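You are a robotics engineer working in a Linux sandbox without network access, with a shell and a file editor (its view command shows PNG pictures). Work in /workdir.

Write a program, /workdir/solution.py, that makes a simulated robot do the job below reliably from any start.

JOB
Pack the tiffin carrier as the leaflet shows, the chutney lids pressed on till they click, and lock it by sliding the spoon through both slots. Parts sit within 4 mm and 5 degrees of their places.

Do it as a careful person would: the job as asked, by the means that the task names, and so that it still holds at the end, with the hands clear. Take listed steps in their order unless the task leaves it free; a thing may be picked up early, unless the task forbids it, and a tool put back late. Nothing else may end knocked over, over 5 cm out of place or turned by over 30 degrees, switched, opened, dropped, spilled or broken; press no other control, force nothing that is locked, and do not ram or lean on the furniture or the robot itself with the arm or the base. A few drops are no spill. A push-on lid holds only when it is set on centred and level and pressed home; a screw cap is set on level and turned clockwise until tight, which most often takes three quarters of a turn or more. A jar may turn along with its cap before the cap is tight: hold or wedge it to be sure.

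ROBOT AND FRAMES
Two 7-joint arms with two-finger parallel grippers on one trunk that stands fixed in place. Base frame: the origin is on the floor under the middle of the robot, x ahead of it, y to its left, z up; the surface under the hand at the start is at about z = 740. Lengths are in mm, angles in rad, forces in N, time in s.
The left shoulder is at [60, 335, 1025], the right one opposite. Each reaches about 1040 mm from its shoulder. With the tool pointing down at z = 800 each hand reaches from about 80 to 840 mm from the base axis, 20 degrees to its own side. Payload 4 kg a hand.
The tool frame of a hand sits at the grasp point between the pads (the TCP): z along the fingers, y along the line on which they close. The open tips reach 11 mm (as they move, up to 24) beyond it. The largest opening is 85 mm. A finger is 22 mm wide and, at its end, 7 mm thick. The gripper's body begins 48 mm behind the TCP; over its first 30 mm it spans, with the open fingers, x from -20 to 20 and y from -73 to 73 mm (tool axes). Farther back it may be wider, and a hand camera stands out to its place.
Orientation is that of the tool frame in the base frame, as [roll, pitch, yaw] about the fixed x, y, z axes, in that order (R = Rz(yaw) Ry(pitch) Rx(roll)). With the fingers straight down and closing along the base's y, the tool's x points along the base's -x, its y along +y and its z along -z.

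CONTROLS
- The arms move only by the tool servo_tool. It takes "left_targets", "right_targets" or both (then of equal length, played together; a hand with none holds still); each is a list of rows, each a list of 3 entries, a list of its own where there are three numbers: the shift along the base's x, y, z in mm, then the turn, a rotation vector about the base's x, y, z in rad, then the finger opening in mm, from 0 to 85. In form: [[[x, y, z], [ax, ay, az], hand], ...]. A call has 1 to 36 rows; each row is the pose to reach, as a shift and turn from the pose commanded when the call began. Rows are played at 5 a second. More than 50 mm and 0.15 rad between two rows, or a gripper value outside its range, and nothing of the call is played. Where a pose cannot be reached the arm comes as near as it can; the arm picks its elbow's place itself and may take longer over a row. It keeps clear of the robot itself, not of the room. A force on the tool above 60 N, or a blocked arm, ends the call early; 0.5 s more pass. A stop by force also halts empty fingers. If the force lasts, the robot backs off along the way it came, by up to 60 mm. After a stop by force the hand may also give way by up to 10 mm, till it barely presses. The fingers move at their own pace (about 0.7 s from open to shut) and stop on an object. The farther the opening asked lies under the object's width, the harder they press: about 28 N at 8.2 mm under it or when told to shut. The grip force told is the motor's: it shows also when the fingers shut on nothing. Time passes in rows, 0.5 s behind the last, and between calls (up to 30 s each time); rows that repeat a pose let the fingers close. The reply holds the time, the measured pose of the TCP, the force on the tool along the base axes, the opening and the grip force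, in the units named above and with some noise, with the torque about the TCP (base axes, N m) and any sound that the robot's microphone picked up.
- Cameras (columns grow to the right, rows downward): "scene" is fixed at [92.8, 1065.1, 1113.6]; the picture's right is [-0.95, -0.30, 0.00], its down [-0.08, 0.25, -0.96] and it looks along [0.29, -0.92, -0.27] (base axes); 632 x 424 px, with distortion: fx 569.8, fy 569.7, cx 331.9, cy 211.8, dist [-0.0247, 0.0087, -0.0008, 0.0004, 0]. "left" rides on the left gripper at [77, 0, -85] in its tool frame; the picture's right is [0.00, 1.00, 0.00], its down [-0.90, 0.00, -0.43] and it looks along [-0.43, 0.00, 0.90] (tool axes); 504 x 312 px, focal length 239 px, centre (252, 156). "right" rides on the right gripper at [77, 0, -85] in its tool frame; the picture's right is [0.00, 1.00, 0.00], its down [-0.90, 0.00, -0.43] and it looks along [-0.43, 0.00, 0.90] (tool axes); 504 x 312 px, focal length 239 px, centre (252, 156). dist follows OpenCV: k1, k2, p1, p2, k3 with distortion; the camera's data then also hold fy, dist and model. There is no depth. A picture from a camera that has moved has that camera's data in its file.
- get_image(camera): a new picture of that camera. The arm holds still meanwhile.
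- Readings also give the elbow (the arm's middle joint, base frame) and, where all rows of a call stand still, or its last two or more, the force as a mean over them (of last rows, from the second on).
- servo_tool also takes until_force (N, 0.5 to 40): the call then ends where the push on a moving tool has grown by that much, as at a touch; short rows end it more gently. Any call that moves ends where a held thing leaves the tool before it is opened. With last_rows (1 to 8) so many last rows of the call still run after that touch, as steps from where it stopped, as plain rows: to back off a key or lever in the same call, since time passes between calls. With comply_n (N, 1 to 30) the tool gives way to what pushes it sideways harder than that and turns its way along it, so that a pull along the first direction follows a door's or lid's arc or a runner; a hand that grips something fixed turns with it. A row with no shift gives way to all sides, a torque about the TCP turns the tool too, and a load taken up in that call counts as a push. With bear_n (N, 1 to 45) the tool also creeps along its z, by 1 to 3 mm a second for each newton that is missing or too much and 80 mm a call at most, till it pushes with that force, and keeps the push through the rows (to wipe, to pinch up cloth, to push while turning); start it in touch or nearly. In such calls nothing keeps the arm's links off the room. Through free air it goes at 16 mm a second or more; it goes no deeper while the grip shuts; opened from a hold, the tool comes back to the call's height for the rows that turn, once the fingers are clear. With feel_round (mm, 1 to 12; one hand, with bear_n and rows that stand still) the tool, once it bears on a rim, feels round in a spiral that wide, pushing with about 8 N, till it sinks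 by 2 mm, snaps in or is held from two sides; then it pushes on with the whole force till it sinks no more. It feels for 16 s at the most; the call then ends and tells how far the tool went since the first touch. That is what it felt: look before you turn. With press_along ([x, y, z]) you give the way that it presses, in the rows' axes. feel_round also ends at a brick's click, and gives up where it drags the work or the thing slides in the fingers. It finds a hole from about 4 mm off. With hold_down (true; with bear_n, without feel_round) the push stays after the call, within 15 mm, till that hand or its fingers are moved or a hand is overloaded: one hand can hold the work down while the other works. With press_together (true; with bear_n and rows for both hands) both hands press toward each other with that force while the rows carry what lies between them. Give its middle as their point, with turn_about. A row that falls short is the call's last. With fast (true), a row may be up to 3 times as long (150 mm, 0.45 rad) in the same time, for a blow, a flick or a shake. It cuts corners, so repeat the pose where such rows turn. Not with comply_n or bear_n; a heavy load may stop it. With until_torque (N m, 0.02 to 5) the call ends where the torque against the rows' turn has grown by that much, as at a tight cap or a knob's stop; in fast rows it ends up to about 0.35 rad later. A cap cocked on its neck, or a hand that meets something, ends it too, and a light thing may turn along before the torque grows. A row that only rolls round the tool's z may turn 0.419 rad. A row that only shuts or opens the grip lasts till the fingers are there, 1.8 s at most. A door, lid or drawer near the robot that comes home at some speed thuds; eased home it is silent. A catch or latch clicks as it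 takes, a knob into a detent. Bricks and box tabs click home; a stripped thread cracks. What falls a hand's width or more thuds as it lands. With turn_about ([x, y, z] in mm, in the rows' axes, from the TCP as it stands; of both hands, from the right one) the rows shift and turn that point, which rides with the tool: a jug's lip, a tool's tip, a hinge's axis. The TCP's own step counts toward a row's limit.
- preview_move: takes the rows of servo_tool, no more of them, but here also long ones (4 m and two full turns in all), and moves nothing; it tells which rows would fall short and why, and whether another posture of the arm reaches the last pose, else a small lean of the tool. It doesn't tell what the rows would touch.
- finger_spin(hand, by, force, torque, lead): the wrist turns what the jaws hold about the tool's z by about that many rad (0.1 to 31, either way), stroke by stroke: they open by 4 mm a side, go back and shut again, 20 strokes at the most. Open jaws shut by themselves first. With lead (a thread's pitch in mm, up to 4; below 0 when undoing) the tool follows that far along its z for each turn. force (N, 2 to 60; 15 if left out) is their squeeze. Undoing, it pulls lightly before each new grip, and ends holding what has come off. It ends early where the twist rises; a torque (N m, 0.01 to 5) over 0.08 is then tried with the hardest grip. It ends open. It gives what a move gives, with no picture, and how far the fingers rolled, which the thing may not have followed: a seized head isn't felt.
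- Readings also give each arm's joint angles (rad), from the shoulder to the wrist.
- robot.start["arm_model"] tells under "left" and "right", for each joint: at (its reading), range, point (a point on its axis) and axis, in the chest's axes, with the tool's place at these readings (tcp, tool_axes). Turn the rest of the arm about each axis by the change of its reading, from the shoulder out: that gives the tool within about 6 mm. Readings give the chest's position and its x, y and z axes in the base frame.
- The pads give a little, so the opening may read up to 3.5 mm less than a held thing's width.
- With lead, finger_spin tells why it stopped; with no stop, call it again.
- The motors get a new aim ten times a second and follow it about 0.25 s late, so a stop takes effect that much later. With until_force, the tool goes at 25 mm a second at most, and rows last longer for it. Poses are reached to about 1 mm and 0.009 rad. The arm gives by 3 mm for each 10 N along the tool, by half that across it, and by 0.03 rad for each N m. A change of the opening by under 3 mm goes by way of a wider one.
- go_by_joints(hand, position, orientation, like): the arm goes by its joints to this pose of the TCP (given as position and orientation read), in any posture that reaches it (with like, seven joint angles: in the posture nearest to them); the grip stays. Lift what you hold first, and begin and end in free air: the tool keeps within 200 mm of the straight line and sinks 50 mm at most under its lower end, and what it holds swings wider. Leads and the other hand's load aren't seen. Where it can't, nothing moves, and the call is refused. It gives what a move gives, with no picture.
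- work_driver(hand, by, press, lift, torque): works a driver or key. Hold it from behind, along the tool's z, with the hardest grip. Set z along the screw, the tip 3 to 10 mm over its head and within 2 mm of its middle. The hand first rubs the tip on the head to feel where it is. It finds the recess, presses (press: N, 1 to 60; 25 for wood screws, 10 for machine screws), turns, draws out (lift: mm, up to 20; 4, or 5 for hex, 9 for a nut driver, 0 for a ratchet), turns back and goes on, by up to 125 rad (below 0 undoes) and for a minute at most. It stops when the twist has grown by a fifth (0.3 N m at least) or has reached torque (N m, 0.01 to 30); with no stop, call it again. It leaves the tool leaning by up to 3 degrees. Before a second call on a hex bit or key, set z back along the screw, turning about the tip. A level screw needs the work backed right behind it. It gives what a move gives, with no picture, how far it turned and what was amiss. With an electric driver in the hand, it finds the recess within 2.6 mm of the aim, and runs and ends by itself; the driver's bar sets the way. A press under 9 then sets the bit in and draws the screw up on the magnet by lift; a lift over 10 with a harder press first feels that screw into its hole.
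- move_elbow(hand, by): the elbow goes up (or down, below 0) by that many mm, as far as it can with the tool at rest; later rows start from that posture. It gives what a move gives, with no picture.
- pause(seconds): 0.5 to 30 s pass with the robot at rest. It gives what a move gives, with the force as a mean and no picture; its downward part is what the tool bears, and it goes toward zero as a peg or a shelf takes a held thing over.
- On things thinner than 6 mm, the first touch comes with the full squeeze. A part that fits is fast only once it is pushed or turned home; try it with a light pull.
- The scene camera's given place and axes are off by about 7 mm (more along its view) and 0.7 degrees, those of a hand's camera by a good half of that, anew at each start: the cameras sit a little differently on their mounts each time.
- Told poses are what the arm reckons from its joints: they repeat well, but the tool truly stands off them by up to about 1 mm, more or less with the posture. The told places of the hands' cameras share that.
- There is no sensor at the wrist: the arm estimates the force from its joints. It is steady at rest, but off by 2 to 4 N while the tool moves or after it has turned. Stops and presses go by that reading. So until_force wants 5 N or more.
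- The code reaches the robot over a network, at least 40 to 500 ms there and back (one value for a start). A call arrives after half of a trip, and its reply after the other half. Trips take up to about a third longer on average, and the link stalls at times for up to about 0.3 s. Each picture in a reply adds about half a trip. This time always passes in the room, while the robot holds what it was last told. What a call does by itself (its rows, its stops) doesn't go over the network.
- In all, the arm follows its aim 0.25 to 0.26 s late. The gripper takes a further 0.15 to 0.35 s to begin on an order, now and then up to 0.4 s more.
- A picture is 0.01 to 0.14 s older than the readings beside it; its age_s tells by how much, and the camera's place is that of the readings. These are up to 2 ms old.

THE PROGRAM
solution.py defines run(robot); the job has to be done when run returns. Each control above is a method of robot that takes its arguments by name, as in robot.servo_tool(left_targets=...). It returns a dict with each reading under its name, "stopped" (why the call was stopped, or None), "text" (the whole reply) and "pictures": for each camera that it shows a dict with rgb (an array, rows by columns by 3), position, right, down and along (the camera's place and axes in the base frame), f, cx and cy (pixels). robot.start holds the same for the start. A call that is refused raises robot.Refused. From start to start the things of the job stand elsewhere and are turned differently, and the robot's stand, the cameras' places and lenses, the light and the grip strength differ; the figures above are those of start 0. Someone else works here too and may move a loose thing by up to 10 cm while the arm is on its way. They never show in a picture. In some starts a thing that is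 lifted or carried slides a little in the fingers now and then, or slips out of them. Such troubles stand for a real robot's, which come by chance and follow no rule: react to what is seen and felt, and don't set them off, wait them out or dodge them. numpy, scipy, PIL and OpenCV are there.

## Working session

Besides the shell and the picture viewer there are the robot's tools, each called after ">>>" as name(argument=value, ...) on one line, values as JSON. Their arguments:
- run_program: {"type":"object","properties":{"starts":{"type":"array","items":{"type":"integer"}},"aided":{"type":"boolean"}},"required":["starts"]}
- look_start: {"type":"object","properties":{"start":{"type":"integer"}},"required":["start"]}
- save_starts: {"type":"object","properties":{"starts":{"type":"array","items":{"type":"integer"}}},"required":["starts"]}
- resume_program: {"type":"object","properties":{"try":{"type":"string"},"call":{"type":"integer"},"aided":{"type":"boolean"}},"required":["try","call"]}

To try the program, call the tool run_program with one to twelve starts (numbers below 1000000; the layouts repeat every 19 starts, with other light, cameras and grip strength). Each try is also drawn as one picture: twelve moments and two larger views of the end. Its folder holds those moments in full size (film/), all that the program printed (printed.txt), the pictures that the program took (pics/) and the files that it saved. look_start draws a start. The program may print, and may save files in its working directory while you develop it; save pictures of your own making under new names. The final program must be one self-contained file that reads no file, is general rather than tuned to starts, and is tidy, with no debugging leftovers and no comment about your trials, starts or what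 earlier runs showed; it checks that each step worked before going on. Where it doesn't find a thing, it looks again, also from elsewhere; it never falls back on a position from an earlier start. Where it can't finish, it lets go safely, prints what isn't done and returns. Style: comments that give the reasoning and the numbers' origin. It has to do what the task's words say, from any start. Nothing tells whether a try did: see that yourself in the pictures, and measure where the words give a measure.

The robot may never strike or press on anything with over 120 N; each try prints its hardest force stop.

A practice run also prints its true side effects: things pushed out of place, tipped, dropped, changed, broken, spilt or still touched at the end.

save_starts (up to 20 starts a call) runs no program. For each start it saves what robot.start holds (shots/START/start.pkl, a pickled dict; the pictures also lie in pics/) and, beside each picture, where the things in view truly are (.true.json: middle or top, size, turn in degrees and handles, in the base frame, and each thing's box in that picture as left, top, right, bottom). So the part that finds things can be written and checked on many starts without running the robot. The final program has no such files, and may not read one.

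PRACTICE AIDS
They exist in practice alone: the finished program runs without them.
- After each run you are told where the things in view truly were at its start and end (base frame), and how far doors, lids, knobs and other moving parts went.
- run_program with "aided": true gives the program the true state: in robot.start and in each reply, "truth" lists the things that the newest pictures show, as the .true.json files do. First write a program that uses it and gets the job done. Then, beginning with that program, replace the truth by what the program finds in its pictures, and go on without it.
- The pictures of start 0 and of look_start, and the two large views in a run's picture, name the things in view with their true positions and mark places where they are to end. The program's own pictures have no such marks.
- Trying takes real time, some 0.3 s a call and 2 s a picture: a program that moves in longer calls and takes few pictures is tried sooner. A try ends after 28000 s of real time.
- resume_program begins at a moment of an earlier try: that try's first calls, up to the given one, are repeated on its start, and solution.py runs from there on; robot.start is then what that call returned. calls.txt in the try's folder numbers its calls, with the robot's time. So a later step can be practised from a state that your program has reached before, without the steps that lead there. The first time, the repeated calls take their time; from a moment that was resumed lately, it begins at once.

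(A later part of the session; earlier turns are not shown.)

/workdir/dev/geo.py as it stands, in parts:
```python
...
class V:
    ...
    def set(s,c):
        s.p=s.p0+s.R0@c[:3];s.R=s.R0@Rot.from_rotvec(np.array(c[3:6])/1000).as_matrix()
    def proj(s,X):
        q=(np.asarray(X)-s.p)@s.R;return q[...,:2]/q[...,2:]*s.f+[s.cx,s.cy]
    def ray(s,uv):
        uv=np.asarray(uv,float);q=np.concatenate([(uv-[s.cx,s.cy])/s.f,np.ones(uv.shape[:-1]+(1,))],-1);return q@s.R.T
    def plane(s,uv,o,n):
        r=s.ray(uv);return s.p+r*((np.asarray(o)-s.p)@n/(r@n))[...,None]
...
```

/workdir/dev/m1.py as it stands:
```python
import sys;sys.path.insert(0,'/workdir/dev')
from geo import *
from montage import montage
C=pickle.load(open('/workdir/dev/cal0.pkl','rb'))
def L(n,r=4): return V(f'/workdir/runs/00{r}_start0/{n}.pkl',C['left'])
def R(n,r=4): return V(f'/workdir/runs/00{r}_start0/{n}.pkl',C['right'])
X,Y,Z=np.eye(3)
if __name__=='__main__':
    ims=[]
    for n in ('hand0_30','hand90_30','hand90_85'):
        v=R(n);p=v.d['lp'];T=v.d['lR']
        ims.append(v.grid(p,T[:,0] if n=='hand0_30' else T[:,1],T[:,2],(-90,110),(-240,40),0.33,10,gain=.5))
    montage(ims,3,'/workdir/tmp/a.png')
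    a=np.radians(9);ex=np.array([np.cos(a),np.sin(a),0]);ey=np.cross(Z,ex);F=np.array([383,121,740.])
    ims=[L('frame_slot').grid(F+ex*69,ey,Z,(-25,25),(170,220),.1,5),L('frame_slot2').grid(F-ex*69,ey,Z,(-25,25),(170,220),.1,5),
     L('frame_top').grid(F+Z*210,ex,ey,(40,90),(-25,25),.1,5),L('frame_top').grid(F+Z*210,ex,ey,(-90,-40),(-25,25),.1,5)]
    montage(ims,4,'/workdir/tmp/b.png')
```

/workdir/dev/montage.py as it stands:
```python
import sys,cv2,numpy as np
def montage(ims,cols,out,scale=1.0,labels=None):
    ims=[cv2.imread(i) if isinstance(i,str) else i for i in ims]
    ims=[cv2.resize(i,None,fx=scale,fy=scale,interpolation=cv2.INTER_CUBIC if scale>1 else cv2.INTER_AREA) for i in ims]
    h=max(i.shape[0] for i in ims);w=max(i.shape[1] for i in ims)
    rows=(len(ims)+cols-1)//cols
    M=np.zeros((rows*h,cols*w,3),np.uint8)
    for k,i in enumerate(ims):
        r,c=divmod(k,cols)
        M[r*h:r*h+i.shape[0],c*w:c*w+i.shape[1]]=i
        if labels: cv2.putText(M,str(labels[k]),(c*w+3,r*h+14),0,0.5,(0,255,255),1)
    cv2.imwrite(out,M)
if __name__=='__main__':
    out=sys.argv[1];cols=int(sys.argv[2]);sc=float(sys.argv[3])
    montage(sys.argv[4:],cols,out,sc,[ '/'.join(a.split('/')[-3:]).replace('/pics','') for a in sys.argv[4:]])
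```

>>> run_program(starts=[20,21,23,25], aided=true)

```text
start 20: the program ran to its end; ended at 48 s after 26 calls; force stops 0; side effects: none; picture: runs/006_start20/film.png
truly, at the start (base frame, mm): tiffin frame middle [488.0, 157.0, 845.0], turned -94.0 degrees; red-banded tin middle [524.0, 370.0, 772.0], turned -90.0 degrees; yellow-banded tin middle [374.0, 540.0, 772.0], turned -90.0 degrees; green-banded tin middle [374.0, 370.0, 772.0], turned -90.0 degrees; fried pakoda middle [341.0, 17.0, 756.0], turned -90.0 degrees; fried pakoda middle [399.0, -298.0, 752.0], turned 21.0 degrees; fried pakoda middle [277.0, 68.0, 752.0], turned 155.0 degrees; fried pakoda middle [369.0, -135.0, 756.0], turned -8.0 degrees; fried pakoda middle [312.0, 133.0, 752.0], turned 143.0 degrees; fried pakoda middle [274.0, -111.0, 752.0], turned -172.0 degrees; hard-boiled egg middle [416.0, -61.0, 764.0], turned -61.0 degrees; hard-boiled egg middle [667.0, -259.0, 760.0], turned 170.0 degrees; mint chutney pot middle [613.0, -131.0, 756.0], turned -123.0 degrees; tomato chutney pot middle [419.0, 17.0, 760.0], turned 115.0 degrees; tiffin lid middle [524.0, 540.0, 755.0], turned -90.0 degrees; locking spoon middle [551.0, -94.0, 757.0], turned -90.0 degrees
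truly, at the end (base frame, mm): tiffin frame middle [488.0, 157.0, 845.0], turned -94.0 degrees; red-banded tin middle [524.0, 370.0, 772.0], turned -90.0 degrees; yellow-banded tin middle [374.0, 540.0, 772.0], turned -90.0 degrees; green-banded tin middle [374.0, 370.0, 772.0], turned -90.0 degrees; fried pakoda middle [341.0, 17.0, 756.0], turned -90.0 degrees; fried pakoda middle [399.0, -298.0, 752.0], turned 21.0 degrees; fried pakoda middle [277.0, 68.0, 752.0], turned 155.0 degrees; fried pakoda middle [369.0, -135.0, 756.0], turned -8.0 degrees; fried pakoda middle [312.0, 133.0, 752.0], turned 143.0 degrees; fried pakoda middle [274.0, -111.0, 752.0], turned -172.0 degrees; hard-boiled egg middle [416.0, -61.0, 764.0], turned -61.0 degrees; hard-boiled egg middle [667.0, -259.0, 760.0], turned 170.0 degrees; mint chutney pot middle [613.0, -131.0, 756.0], turned -123.0 degrees; tomato chutney pot middle [419.0, 17.0, 760.0], turned 115.0 degrees; tiffin lid middle [524.0, 540.0, 755.0], turned -90.0 degrees; locking spoon middle [551.0, -94.0, 757.0], turned -90.0 degrees

start 21: the program ran to its end; ended at 54 s after 26 calls; force stops 0; side effects: none; picture: runs/006_start21/film.png
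truly, at the start (base frame, mm): tiffin frame middle [459.0, 270.0, 845.0], turned -90.0 degrees; red-banded tin middle [504.0, 463.0, 772.0], turned -89.0 degrees; yellow-banded tin middle [352.0, 631.0, 772.0], turned -89.0 degrees; green-banded tin middle [354.0, 461.0, 772.0], turned -89.0 degrees; fried pakoda middle [251.0, 144.0, 752.0], turned -54.0 degrees; fried pakoda middle [306.0, -199.0, 752.0], turned 94.0 degrees; fried pakoda middle [572.0, 282.0, 752.0], turned 157.0 degrees; fried pakoda middle [321.0, 324.0, 752.0], turned 113.0 degrees; fried pakoda middle [403.0, 57.0, 756.0], turned 178.0 degrees; fried pakoda middle [349.0, 7.0, 756.0], turned 155.0 degrees; hard-boiled egg middle [574.0, -172.0, 760.0], turned -166.0 degrees; hard-boiled egg middle [480.0, 44.0, 764.0], turned -137.0 degrees; mint chutney pot middle [273.0, 31.0, 756.0], turned -116.0 degrees; tomato chutney pot middle [308.0, 243.0, 756.0], turned 20.0 degrees; tiffin lid middle [502.0, 633.0, 755.0], turned -89.0 degrees; locking spoon middle [551.0, 7.0, 757.0], turned -90.0 degrees
truly, at the end (base frame, mm): tiffin frame middle [459.0, 270.0, 845.0], turned -90.0 degrees; red-banded tin middle [504.0, 463.0, 772.0], turned -89.0 degrees; yellow-banded tin middle [352.0, 631.0, 772.0], turned -89.0 degrees; green-banded tin middle [354.0, 461.0, 772.0], turned -89.0 degrees; fried pakoda middle [251.0, 144.0, 752.0], turned -54.0 degrees; fried pakoda middle [306.0, -199.0, 752.0], turned 94.0 degrees; fried pakoda middle [572.0, 282.0, 752.0], turned 157.0 degrees; fried pakoda middle [321.0, 324.0, 752.0], turned 113.0 degrees; fried pakoda middle [403.0, 57.0, 756.0], turned 178.0 degrees; fried pakoda middle [349.0, 7.0, 756.0], turned 155.0 degrees; hard-boiled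 egg middle [574.0, -172.0, 760.0], turned -166.0 degrees; hard-boiled egg middle [480.0, 44.0, 764.0], turned -137.0 degrees; mint chutney pot middle [273.0, 31.0, 756.0], turned -116.0 degrees; tomato chutney pot middle [308.0, 243.0, 756.0], turned 20.0 degrees; tiffin lid middle [502.0, 633.0, 755.0], turned -89.0 degrees; locking spoon middle [551.0, 7.0, 757.0], turned -90.0 degrees
SHORT left t 11.3 aim [ 485.1   61.  1089.7] at [ 484.2  100.3 1089.1] 0.004  [1.227, 1.114, 2.204, 1.365, -1.166, 2.049, -3.061] 
SHORT left t 14.1 aim [ 430.   512.9 1050.1] at [ 453.3  328.8 1066.1] 0.61  [0.721, 0.913, 1.991, 1.597, -0.958, 2.059, -3.054] 
SHORT left t 15.9 aim [ 447.1  380.  1050.1] at [ 453.3  329.5 1065.8] 2.12  [0.723, 0.913, 1.993, 1.597, -0.956, 2.056, -3.051] 
SHORT left t 17.7 aim [ 437.1  130.  1050.1] at [ 452.1  329.1 1065.9] 2.112  [0.726, 0.915, 1.997, 1.602, -0.955, 2.056, -3.056]

start 23: the program ran to its end; ended at 46 s after 26 calls; force stops 0; side effects: none; picture: runs/006_start23/film.png
truly, at the start (base frame, mm): tiffin frame middle [420.0, 116.0, 845.0], turned -91.0 degrees; red-banded tin middle [470.0, 310.0, 772.0], turned -90.0 degrees; yellow-banded tin middle [319.0, 479.0, 772.0], turned -90.0 degrees; green-banded tin middle [320.0, 309.0, 772.0], turned -90.0 degrees; fried pakoda middle [223.0, 112.0, 752.0], turned 20.0 degrees; fried pakoda middle [369.0, -365.0, 752.0], turned -179.0 degrees; fried pakoda middle [235.0, 172.0, 752.0], turned 166.0 degrees; fried pakoda middle [541.0, 27.0, 752.0], turned -108.0 degrees; fried pakoda middle [280.0, 90.0, 752.0], turned -91.0 degrees; fried pakoda middle [578.0, -139.0, 752.0], turned -12.0 degrees; hard-boiled egg middle [229.0, -264.0, 760.0], turned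 -66.0 degrees; hard-boiled egg middle [445.0, -344.0, 760.0], turned -8.0 degrees; mint chutney pot middle [577.0, -214.0, 756.0], turned -55.0 degrees; tomato chutney pot middle [223.0, -107.0, 756.0], turned -163.0 degrees; tiffin lid middle [469.0, 480.0, 755.0], turned -90.0 degrees; locking spoon middle [501.0, -144.0, 757.0], turned -90.0 degrees
truly, at the end (base frame, mm): tiffin frame middle [420.0, 116.0, 845.0], turned -91.0 degrees; red-banded tin middle [470.0, 310.0, 772.0], turned -90.0 degrees; yellow-banded tin middle [319.0, 479.0, 772.0], turned -90.0 degrees; green-banded tin middle [320.0, 309.0, 772.0], turned -90.0 degrees; fried pakoda middle [223.0, 112.0, 752.0], turned 20.0 degrees; fried pakoda middle [369.0, -365.0, 752.0], turned -179.0 degrees; fried pakoda middle [235.0, 172.0, 752.0], turned 166.0 degrees; fried pakoda middle [541.0, 27.0, 752.0], turned -108.0 degrees; fried pakoda middle [280.0, 90.0, 752.0], turned -91.0 degrees; fried pakoda middle [578.0, -139.0, 752.0], turned -12.0 degrees; hard-boiled egg middle [229.0, -264.0, 760.0], turned -66.0 degrees; hard-boiled egg middle [445.0, -344.0, 760.0], turned -8.0 degrees; mint chutney pot middle [577.0, -214.0, 756.0], turned -55.0 degrees; tomato chutney pot middle [223.0, -107.0, 756.0], turned -163.0 degrees; tiffin lid middle [469.0, 480.0, 755.0], turned -90.0 degrees; locking spoon middle [501.0, -144.0, 757.0], turned -90.0 degrees

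start 25: the program ran to its end; ended at 39 s after 26 calls; force stops 0; side effects: none; picture: runs/006_start25/film.png
truly, at the start (base frame, mm): tiffin frame middle [558.0, 176.0, 845.0], turned -95.0 degrees; red-banded tin middle [598.0, 365.0, 772.0], turned -91.0 degrees; yellow-banded tin middle [450.0, 537.0, 772.0], turned -91.0 degrees; green-banded tin middle [448.0, 367.0, 772.0], turned -91.0 degrees; fried pakoda middle [676.0, 178.0, 752.0], turned -8.0 degrees; fried pakoda middle [419.0, -6.0, 756.0], turned 71.0 degrees; fried pakoda middle [404.0, 91.0, 752.0], turned 84.0 degrees; fried pakoda middle [585.0, -68.0, 756.0], turned 48.0 degrees; fried pakoda middle [418.0, 222.0, 752.0], turned -138.0 degrees; fried pakoda middle [726.0, -138.0, 752.0], turned 78.0 degrees; hard-boiled egg middle [510.0, -185.0, 764.0], turned 99.0 degrees; hard-boiled egg middle [413.0, -268.0, 760.0], turned -117.0 degrees; mint chutney pot middle [356.0, -116.0, 756.0], turned 18.0 degrees; tomato chutney pot middle [504.0, -303.0, 756.0], turned -10.0 degrees; tiffin lid middle [600.0, 535.0, 755.0], turned -91.0 degrees; locking spoon middle [651.0, -93.0, 757.0], turned -90.0 degrees
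truly, at the end (base frame, mm): tiffin frame middle [558.0, 176.0, 845.0], turned -95.0 degrees; red-banded tin middle [598.0, 365.0, 772.0], turned -91.0 degrees; yellow-banded tin middle [450.0, 537.0, 772.0], turned -91.0 degrees; green-banded tin middle [448.0, 367.0, 772.0], turned -91.0 degrees; fried pakoda middle [676.0, 178.0, 752.0], turned -8.0 degrees; fried pakoda middle [419.0, -6.0, 756.0], turned 71.0 degrees; fried pakoda middle [404.0, 91.0, 752.0], turned 84.0 degrees; fried pakoda middle [585.0, -68.0, 756.0], turned 48.0 degrees; fried pakoda middle [418.0, 222.0, 752.0], turned -138.0 degrees; fried pakoda middle [726.0, -138.0, 752.0], turned 78.0 degrees; hard-boiled egg middle [510.0, -185.0, 764.0], turned 99.0 degrees; hard-boiled egg middle [413.0, -268.0, 760.0], turned -117.0 degrees; mint chutney pot middle [356.0, -116.0, 756.0], turned 18.0 degrees; tomato chutney pot middle [504.0, -303.0, 756.0], turned -10.0 degrees; tiffin lid middle [600.0, 535.0, 755.0], turned -91.0 degrees; locking spoon middle [651.0, -93.0, 757.0], turned -90.0 degrees
SHORT left t 7.0 aim [ 485.1   61.  1089.7] at [ 484.8  100.1 1089.4] 0.004  [1.223, 1.112, 2.203, 1.356, -1.166, 2.053, -3.068] 
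SHORT left t 9.0 aim [ 430.   512.9 1050.1] at [ 451.6  339.5 1065.2] 0.586  [0.691, 0.902, 1.974, 1.597, -0.949, 2.056, -3.053] 
SHORT left t 9.9 aim [ 447.1  380.  1050.1] at [ 451.3  339.6 1064.2] 2.085  [0.691, 0.904, 1.976, 1.602, -0.951, 2.054, -3.058] 
SHORT left t 10.8 aim [ 437.1  130.  1050.1] at [ 451.3  339.6 1064.1] 2.085  [0.691, 0.904, 1.976, 1.602, -0.951, 2.054, -3.058]
```

```bash
cd /workdir; ls runs; python3 - <<'E'
import pickle,glob,sys,numpy as np
sys.path.insert(0,'dev')
from montage import montage
fs=sorted(glob.glob('runs/*/survey.pkl'))
d=pickle.load(open(fs[3],'rb'))
print([((v['position']-v['tcp'])@v['R']).round(1).tolist() for v in d['views'][2:]])
montage([v['rgb'][...,::-1].copy() for v in d['views'][2:]],4,'tmp/a.png',0.95)
E
```

```text
002_start0
003_start0
004_start0
005_start0
006_start20
006_start21
006_start23
006_start25
[[77.6, -1.3, -84.9], [77.2, -1.1, -84.7], [77.9, -1.2, -84.6], [78.1, -0.7, -84.5], [78.1, -0.7, -84.6], [76.1, -0.3, -85.4], [77.1, -0.1, -85.1], [77.0, 0.2, -85.2], [77.8, -0.3, -85.1], [76.8, -0.5, -85.2], [76.7, -0.6, -85.5], [76.6, 0.2, -85.5]]
```

View /workdir/tmp/a.png

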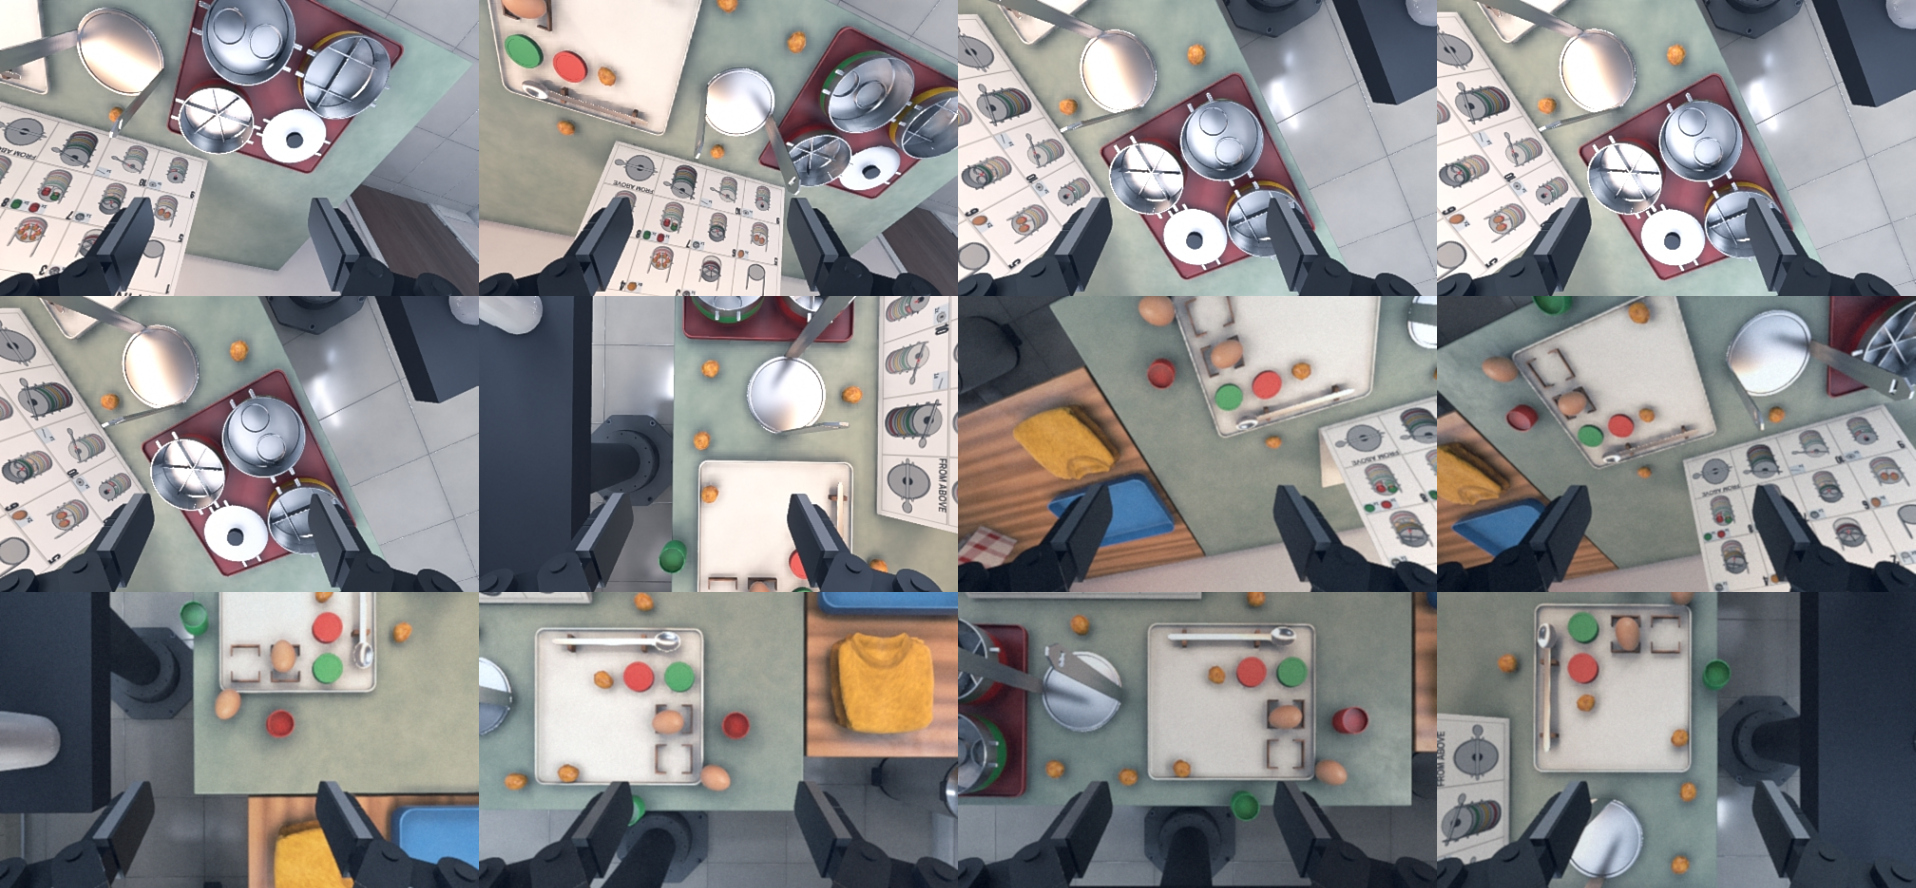

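```bash
cd /workdir; python3 - <<'E'
import pickle,numpy as np
np.set_printoptions(precision=1,suppress=True,linewidth=150)
for s in range(19):
    d=pickle.load(open(f'shots/{s}/start.pkl','rb'))
    print(s,np.array(d['left_joint angles']),np.array(d['right_joint angles']))
E
cat > dev/ba1.py <<'E'
from geo import *
import itertools,time
MOUNT=np.array([[0,-0.9025,-0.4307],[1,0,0],[0,-0.4307,0.9025]])
sift=cv2.SIFT_create(1500,contrastThreshold=0.02)
for f in sorted(glob.glob('/workdir/runs/*/survey.pkl')):
  D=pickle.load(open(f,'rb'))
  for hand in('left','right'):
    vs=[V(d) for d in D['views'][2:] if d['hand']==hand]
    ft=[]
    for v in vs:
        g=cv2.cvtColor(v.rgb,cv2.COLOR_RGB2GRAY);m=np.full(g.shape,255,np.uint8);m[185:,:175]=0;m[185:,325:]=0
        k,d=sift.detectAndCompute(g,m);ft.append((np.array([p.pt for p in k])-0.25,d))
    M=[]
    for i,j in itertools.combinations(range(len(vs)),2):
        ms=[a for a,b in cv2.BFMatcher().knnMatch(ft[i][1],ft[j][1],k=2) if a.distance<0.75*b.distance]
        if len(ms)>5 and np.linalg.norm(vs[i].p-vs[j].p)>30: M.append((i,j,ft[i][0][[m.queryIdx for m in ms]],ft[j][0][[m.trainIdx for m in ms]]))
    def fun(x):
        for v in vs:v.set(x)
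        r=[]
        for i,j,a,b in M:
            ra=vs[i].ray(a);rb=vs[j].ray(b);n=np.cross(vs[j].p-vs[i].p,ra);n/=np.linalg.norm(n,axis=1)[:,None]
            r.append((n*rb).sum(1)*239)
        return np.concatenate(r+[x/[30,30,30,70,70,70]])
    for k in (0,1,-1):
        for v in vs: v.p0=np.array(v.d['position'])*(1-k)+k*(v.d['tcp']+v.d['R']@[77,0,-85])
        x=least_squares(fun,np.zeros(6),loss='cauchy',f_scale=2).x;s=least_squares(fun,x,loss='cauchy',f_scale=.3)
        print(f[-20:-11],hand,k,len(s.fun),s.x,round(np.median(abs(s.fun)),3),round(s.cost,2),np.sqrt(np.diag(np.linalg.inv(s.jac.T@s.jac)))*.3 if k==0 else '')
  print(np.mean([v.d['R'].T@v.R0 for v in vs],0).round(4).tolist())
E
cd dev; python3 ba1.py
```

```text
0 [-0.1  0.2 -0.6  1.5  0.1  1.4  2.6] [-0.4  0.3 -1.   1.5  0.3  1.5  2.5]
1 [-0.3  0.4 -0.7  1.6  0.2  1.3  2.7] [-0.1  0.4 -0.7  1.5  0.2  1.4  2.5]
2 [ 2.1 -0.7  1.3  1.6  0.7  1.7  2.4] [ 0.1  0.6 -0.6  1.3  0.3  1.4  2.5]
3 [-0.4  0.4 -0.6  1.5  0.3  1.3  2.9] [ 0.7  0.3 -0.1  1.4  0.   1.4  2.4]
4 [-0.2  0.5 -0.8  1.4  0.4  1.3  2.5] [ 0.   0.3 -0.6  1.3  0.2  1.5  2.5]
5 [ 0.4  0.3  0.9  1.4 -0.3  1.5 -2.7] [ 0.7  0.3 -0.   1.4  0.   1.5  2.4]
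6 [-0.7  0.5 -1.3  1.6  0.5  1.4  2.5] [ 0.2  0.4 -0.4  1.2  0.1  1.6  2.5]
7 [-0.9  0.6 -1.6  1.6  0.6  1.6  2.5] [ 0.7  0.3 -0.1  1.5  0.   1.3  2.4]
8 [ 0.1  0.6 -0.5  1.3  0.3  1.4  2.5] [-0.5  0.5 -1.2  1.4  0.4  1.5  2.6]
9 [-0.1  0.3 -0.4  1.4  0.1  1.4  2.8] [-0.4  0.6 -1.1  1.5  0.5  1.4  2.4]
10 [ 0.1  0.3  0.5  1.5 -0.1  1.4 -2.8] [ 0.8  0.3  0.   1.4 -0.   1.5  2.4]
11 [ 0.1  0.4 -0.5  1.5  0.2  1.4  2.5] [ 0.5  0.5  1.1  1.5 -0.4  1.4 -2.6]
12 [-0.6  0.6 -1.3  1.5  0.6  1.5  2.4] [ 0.3  0.4 -0.4  1.2  0.1  1.5  2.5]
13 [ 0.6  0.5  1.1  1.6 -0.5  1.4 -2.6] [ 0.3  0.4 -0.5  1.4  0.2  1.3  2.4]
14 [-1.   0.6 -1.8  1.5  0.6  1.7  2.5] [ 0.6  0.3 -0.2  1.5  0.   1.3  2.4]
15 [-0.4  0.4 -0.9  1.4  0.3  1.5  2.6] [ 0.1  0.3 -0.6  1.3  0.2  1.5  2.5]
16 [ 0.2  0.4 -0.5  1.4  0.2  1.4  2.4] [ 2.1 -0.7  1.4  1.6  0.7  1.7  2.4]
17 [ 0.   0.3 -0.7  1.4  0.2  1.5  2.5] [-0.2  0.5 -0.8  1.3  0.4  1.4  2.5]
18 [ 0.3  0.4 -0.3  1.4  0.1  1.4  2.5] [-0.4  0.5 -1.   1.5  0.5  1.3  2.5]
6_start20 left 0 850 [-3.22 24.05  0.19 59.73 -2.12  0.53] 3.162 217.61 [0.1  0.13 0.39 0.17 0.28 0.38]
6_start20 left 1 850 [-1.01 22.07  9.1  60.99 -6.81  1.43] 2.915 218.18 
6_start20 left -1 850 [-1.34 21.98  7.13 59.82 -5.51 -0.35] 2.915 217.41 
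6_start20 right 0 733 [ 2.86 -1.6   9.73 -0.59  1.4  -6.17] 1.283 162.07 [0.38 0.11 0.27 0.25 0.81 0.43]
6_start20 right 1 733 [ 3.42 -1.77 10.31 -0.72  0.47 -6.66] 1.308 162.81 
6_start20 right -1 733 [ 2.18 -1.4   9.07 -0.49  2.51 -5.65] 1.26 161.95 
[[-0.0004, -0.9026, -0.4304], [1.0, -0.0004, 0.0], [-0.0002, -0.4304, 0.9026]]
6_start21 left 0 885 [-10.21  13.18   5.88  31.36  -1.35  13.16] 0.833 143.31 [0.09 0.13 0.39 0.36 0.33 0.32]
6_start21 left 1 885 [-9.13 17.74  3.08 34.31 -1.98 11.64] 0.799 141.02 
6_start21 left -1 885 [-9.67 16.89  2.7  33.89 -1.96 13.4 ] 0.862 140.09 
6_start21 right 0 496 [-2.77  1.61 -0.27  7.55 -3.37  0.72] 0.831 91.69 [0.47 0.72 0.29 1.68 0.96 0.57]
6_start21 right 1 496 [-2.84  1.77 -0.35  7.67 -2.79 -0.33] 0.847 91.65 
6_start21 right -1 496 [-2.9   1.49 -0.23  7.48 -3.54  1.95] 0.841 91.87 
[[-0.0011, -0.9026, -0.4305], [1.0, -0.0012, -0.0002], [-0.0004, -0.4305, 0.9026]]
6_start23 left 0 1070 [-0.36  0.51  2.03 -4.72 -3.09  6.35] 0.841 219.84 [0.26 0.24 0.19 0.66 0.58 0.3 ]
6_start23 left 1 1070 [-0.12  0.52  2.43 -4.57 -3.12  5.76] 0.849 219.97 
6_start23 left -1 1070 [-0.72  0.52  1.6  -4.81 -2.79  6.92] 0.838 220.12 
6_start23 right 0 842 [ 4.31 -0.08 -7.89 -4.18  2.21 -3.97] 1.738 207.0 [0.11 0.34 0.23 0.86 0.27 0.45]
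6_start23 right 1 842 [ 4.41 -0.85 -7.23 -5.2   1.78 -2.98] 1.748 206.33 
6_start23 right -1 842 [ 4.28  0.48 -8.71 -3.79  2.47 -4.84] 1.78 208.38 
[[0.0016, -0.9025, -0.4307], [1.0, 0.0015, 0.0005], [0.0002, -0.4307, 0.9025]]
6_start25 left 0 741 [ 3.03  4.26  5.46 28.71  8.39  4.68] 1.149 130.19 [0.25 0.12 0.36 0.46 0.41 0.43]
6_start25 left 1 741 [ 3.04 -6.07 -3.24 -0.6   8.25 -2.23] 0.709 121.77 
6_start25 left -1 741 [ 4.03 -4.9  -2.05  2.67  7.13 -2.14] 0.746 123.61 
6_start25 right 0 742 [1.24 0.94 1.84 2.71 2.6  1.5 ] 1.383 169.35 [0.31 0.3  0.37 0.79 0.6  0.43]
6_start25 right 1 742 [2.11 1.92 2.62 5.04 0.77 0.39] 1.365 168.66 
6_start25 right -1 742 [ 2.49 13.05  6.44 32.68  0.9  -2.95] 1.731 172.06 
[[-0.0004, -0.9028, -0.4302], [1.0, -0.0006, 0.0002], [-0.0004, -0.4302, 0.9028]]
```

```bash
cd /workdir; cat > dev/ba2.py <<'E'
from geo import *
import itertools,time
MOUNT=np.array([[0,-0.9026,-0.4305],[1,0,0],[0,-0.4305,0.9026]])
def board(x):
    R=Rot.from_euler('yz',[np.pi/6+x[1]/1000,x[2]/1000]).as_matrix()
    return np.array([x[0],150,742.]),-R[:,1],R[:,2],R[:,0]
def flat(v,b,res):
    O,A,U,N=board(b)
    a,u=np.meshgrid(np.arange(-450,450,res),np.arange(0,300,res))
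    X=O+a[...,None]*A+u[...,None]*U
    uv=v.proj(X).astype(np.float32)
    g=cv2.remap(v.g,uv[...,0],uv[...,1],cv2.INTER_LINEAR);ok=cv2.remap(v.free,uv[...,0],uv[...,1],cv2.INTER_NEAREST)
    g=cv2.GaussianBlur(g,(0,0),1);m=cv2.GaussianBlur(g,(0,0),12/res)
    return np.clip((g-m)/(m+10),-.5,.5),cv2.erode(ok,np.ones((5,5)))>0
for f in sorted(glob.glob('/workdir/runs/*/survey.pkl')):
  D=pickle.load(open(f,'rb'))
  for hand in('left','right'):
    t=time.time()
    vs=[V(d) for d in D['views'][2:] if d['hand']==hand]
    for v in vs:
        v.g=cv2.cvtColor(v.rgb,cv2.COLOR_RGB2GRAY).astype(np.float32);m=np.ones(v.g.shape,np.uint8);m[185:,:175]=0;m[185:,325:]=0;v.free=m
    sc=[]
    for x0 in range(450,850,5):
        (a,ma),(b,mb)=[flat(v,[x0,0,0],3) for v in vs[:2]];m=ma&mb
        sc.append(((a*b)[m].sum()/np.sqrt((a*a)[m].sum()*(b*b)[m].sum()+100),x0))
    sc.sort(reverse=True);x0=sc[0][1]
    for k in (0,1):
      for v in vs: v.p0=np.array(v.d['position'])*(1-k)+k*(v.d['tcp']+v.d['R']@[77,0,-85])
      x=np.r_[np.zeros(6),x0,0,0];res=1.5
      for it in range(3):
        O,A,U,N=board(x[6:])
        for v in vs:v.set(x[:6])
        fl=[flat(v,x[6:],res) for v in vs];ims=[(128+250*a).astype(np.uint8) for a,m in fl]
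        M=[]
        for i,j in itertools.combinations(range(len(vs)),2):
            m=cv2.erode((fl[i][1]&fl[j][1]).astype(np.uint8),np.ones((15,15)),borderValue=0)
            P=cv2.goodFeaturesToTrack(ims[i],100,0.05,10,mask=m)
            if P is None: continue
            P=P.reshape(-1,2);Q,st,er=cv2.calcOpticalFlowPyrLK(ims[i],ims[j],P,None,winSize=(17,17),maxLevel=2 if it==0 else 1)
            ok=[cv2.matchTemplate(cv2.getRectSubPix(ims[i],(17,17),p),cv2.getRectSubPix(ims[j],(17,17),q),cv2.TM_CCOEFF_NORMED)[0,0]>.93 and np.linalg.norm(p-q)<(15 if it==0 else 3) for p,q in zip(P,Q)]
            if sum(ok): M.append((i,j,*[v.proj(O+A*(p[ok,:1]*res-450)+U*p[ok,1:]*res) for v,p in((vs[i],P),(vs[j],Q))]))
        def fun(x):
            O,A,U,N=board(x[6:])
            for v in vs:v.set(x[:6])
            r=np.concatenate([vs[i].plane(a,O,N)-vs[j].plane(b,O,N) for i,j,a,b in M])
            return np.r_[r@A,r@U,x[:6]/[3,3,3,7,7,7]]
        s=least_squares(fun,x,loss='soft_l1',f_scale=.5);x=s.x
      print(f[-20:-11],hand,k,len(s.fun),x,round(np.median(abs(s.fun)),3),np.round(sc[0],2),round(time.time()-t,1))
E
cd dev; python3 ba2.py; cat > m5.py <<'E'
from m1 import *
ims=[]
for F,h in((L,'left'),(R,'right')):
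    v=F(f'cal_{h}3')
    for u in (90,320): ims.append((255*(v.rgb[185:312,u:u+95,::-1]/255.)**.6).astype(np.uint8))
montage(ims,4,'/workdir/tmp/a.png',5)
E
python3 m5.py
```

```text
6_start20 left 0 712 [ -1.02  -1.38  -4.32   1.86  -5.1   -9.89 623.92  -1.73  20.51] 0.135 [  0.78 630.  ] 1.4
6_start20 left 1 742 [ -1.43  -1.41  -3.79   2.11  -4.97  -8.81 622.78  -1.38  17.88] 0.12 [  0.78 630.  ] 2.3
6_start20 right 0 268 [  3.71  -3.07  10.12  -3.65  -0.09  -5.68 623.84  -5.77  25.89] 0.251 [  0.71 620.  ] 1.4
6_start20 right 1 256 [  3.38  -2.89  11.25  -2.88   0.67  -6.33 624.39  -2.53  27.67] 0.379 [  0.71 620.  ] 1.9
6_start21 left 0 1454 [ -5.01   4.82  -2.9    2.67  -8.73   6.82 615.9    1.49 -46.62] 0.139 [  0.89 615.  ] 1.1
6_start21 left 1 1442 [ -2.67   5.36  -1.43   4.99 -13.3    6.98 617.15   5.28 -57.38] 0.344 [  0.89 615.  ] 2.3
6_start21 right 0 160 [ -2.3   -0.32  -1.03   2.5   -4.39   1.56 617.19   0.17 -38.47] 0.224 [  0.68 615.  ] 1.4
6_start21 right 1 158 [ -1.78   0.29   0.27   4.6   -4.59  -0.39 617.28  -1.42 -29.44] 0.241 [  0.68 615.  ] 2.2
6_start23 left 0 786 [ -0.35   0.34   1.93  -4.99  -2.99   5.59 573.34   0.93  -2.06] 0.176 [  0.87 570.  ] 0.9
6_start23 left 1 832 [ -0.08   0.27   2.2   -5.1   -3.19   4.93 574.04   1.17  -2.23] 0.222 [  0.87 570.  ] 1.7
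6_start23 right 0 630 [  3.35  -0.38  -8.33  -5.18   4.    -2.83 573.73  -1.16  -5.37] 0.264 [  0.81 580.  ] 1.6
6_start23 right 1 574 [  3.43  -0.1   -7.07  -3.44   3.72  -3.15 574.35   0.3   -4.47] 0.246 [  0.81 580.  ] 2.4
6_start25 left 0 624 [  1.71  -5.43  -3.56  -0.33  11.15  -4.32 725.16   1.75   3.11] 0.154 [  0.9 730. ] 1.3
6_start25 left 1 700 [  1.93  -5.45  -3.6   -0.23  10.28  -3.67 725.54   0.45   0.59] 0.131 [  0.9 730. ] 2.3
6_start25 right 0 54 [  2.35   2.1    0.76   4.78   0.75   1.95 724.93   3.47  -0.24] 0.174 [  0.78 720.  ] 1.1
6_start25 right 1 58 [  2.28   2.19   0.77   4.63   0.93   1.03 724.26   2.24   1.38] 0.18 [  0.78 720.  ] 1.7
```

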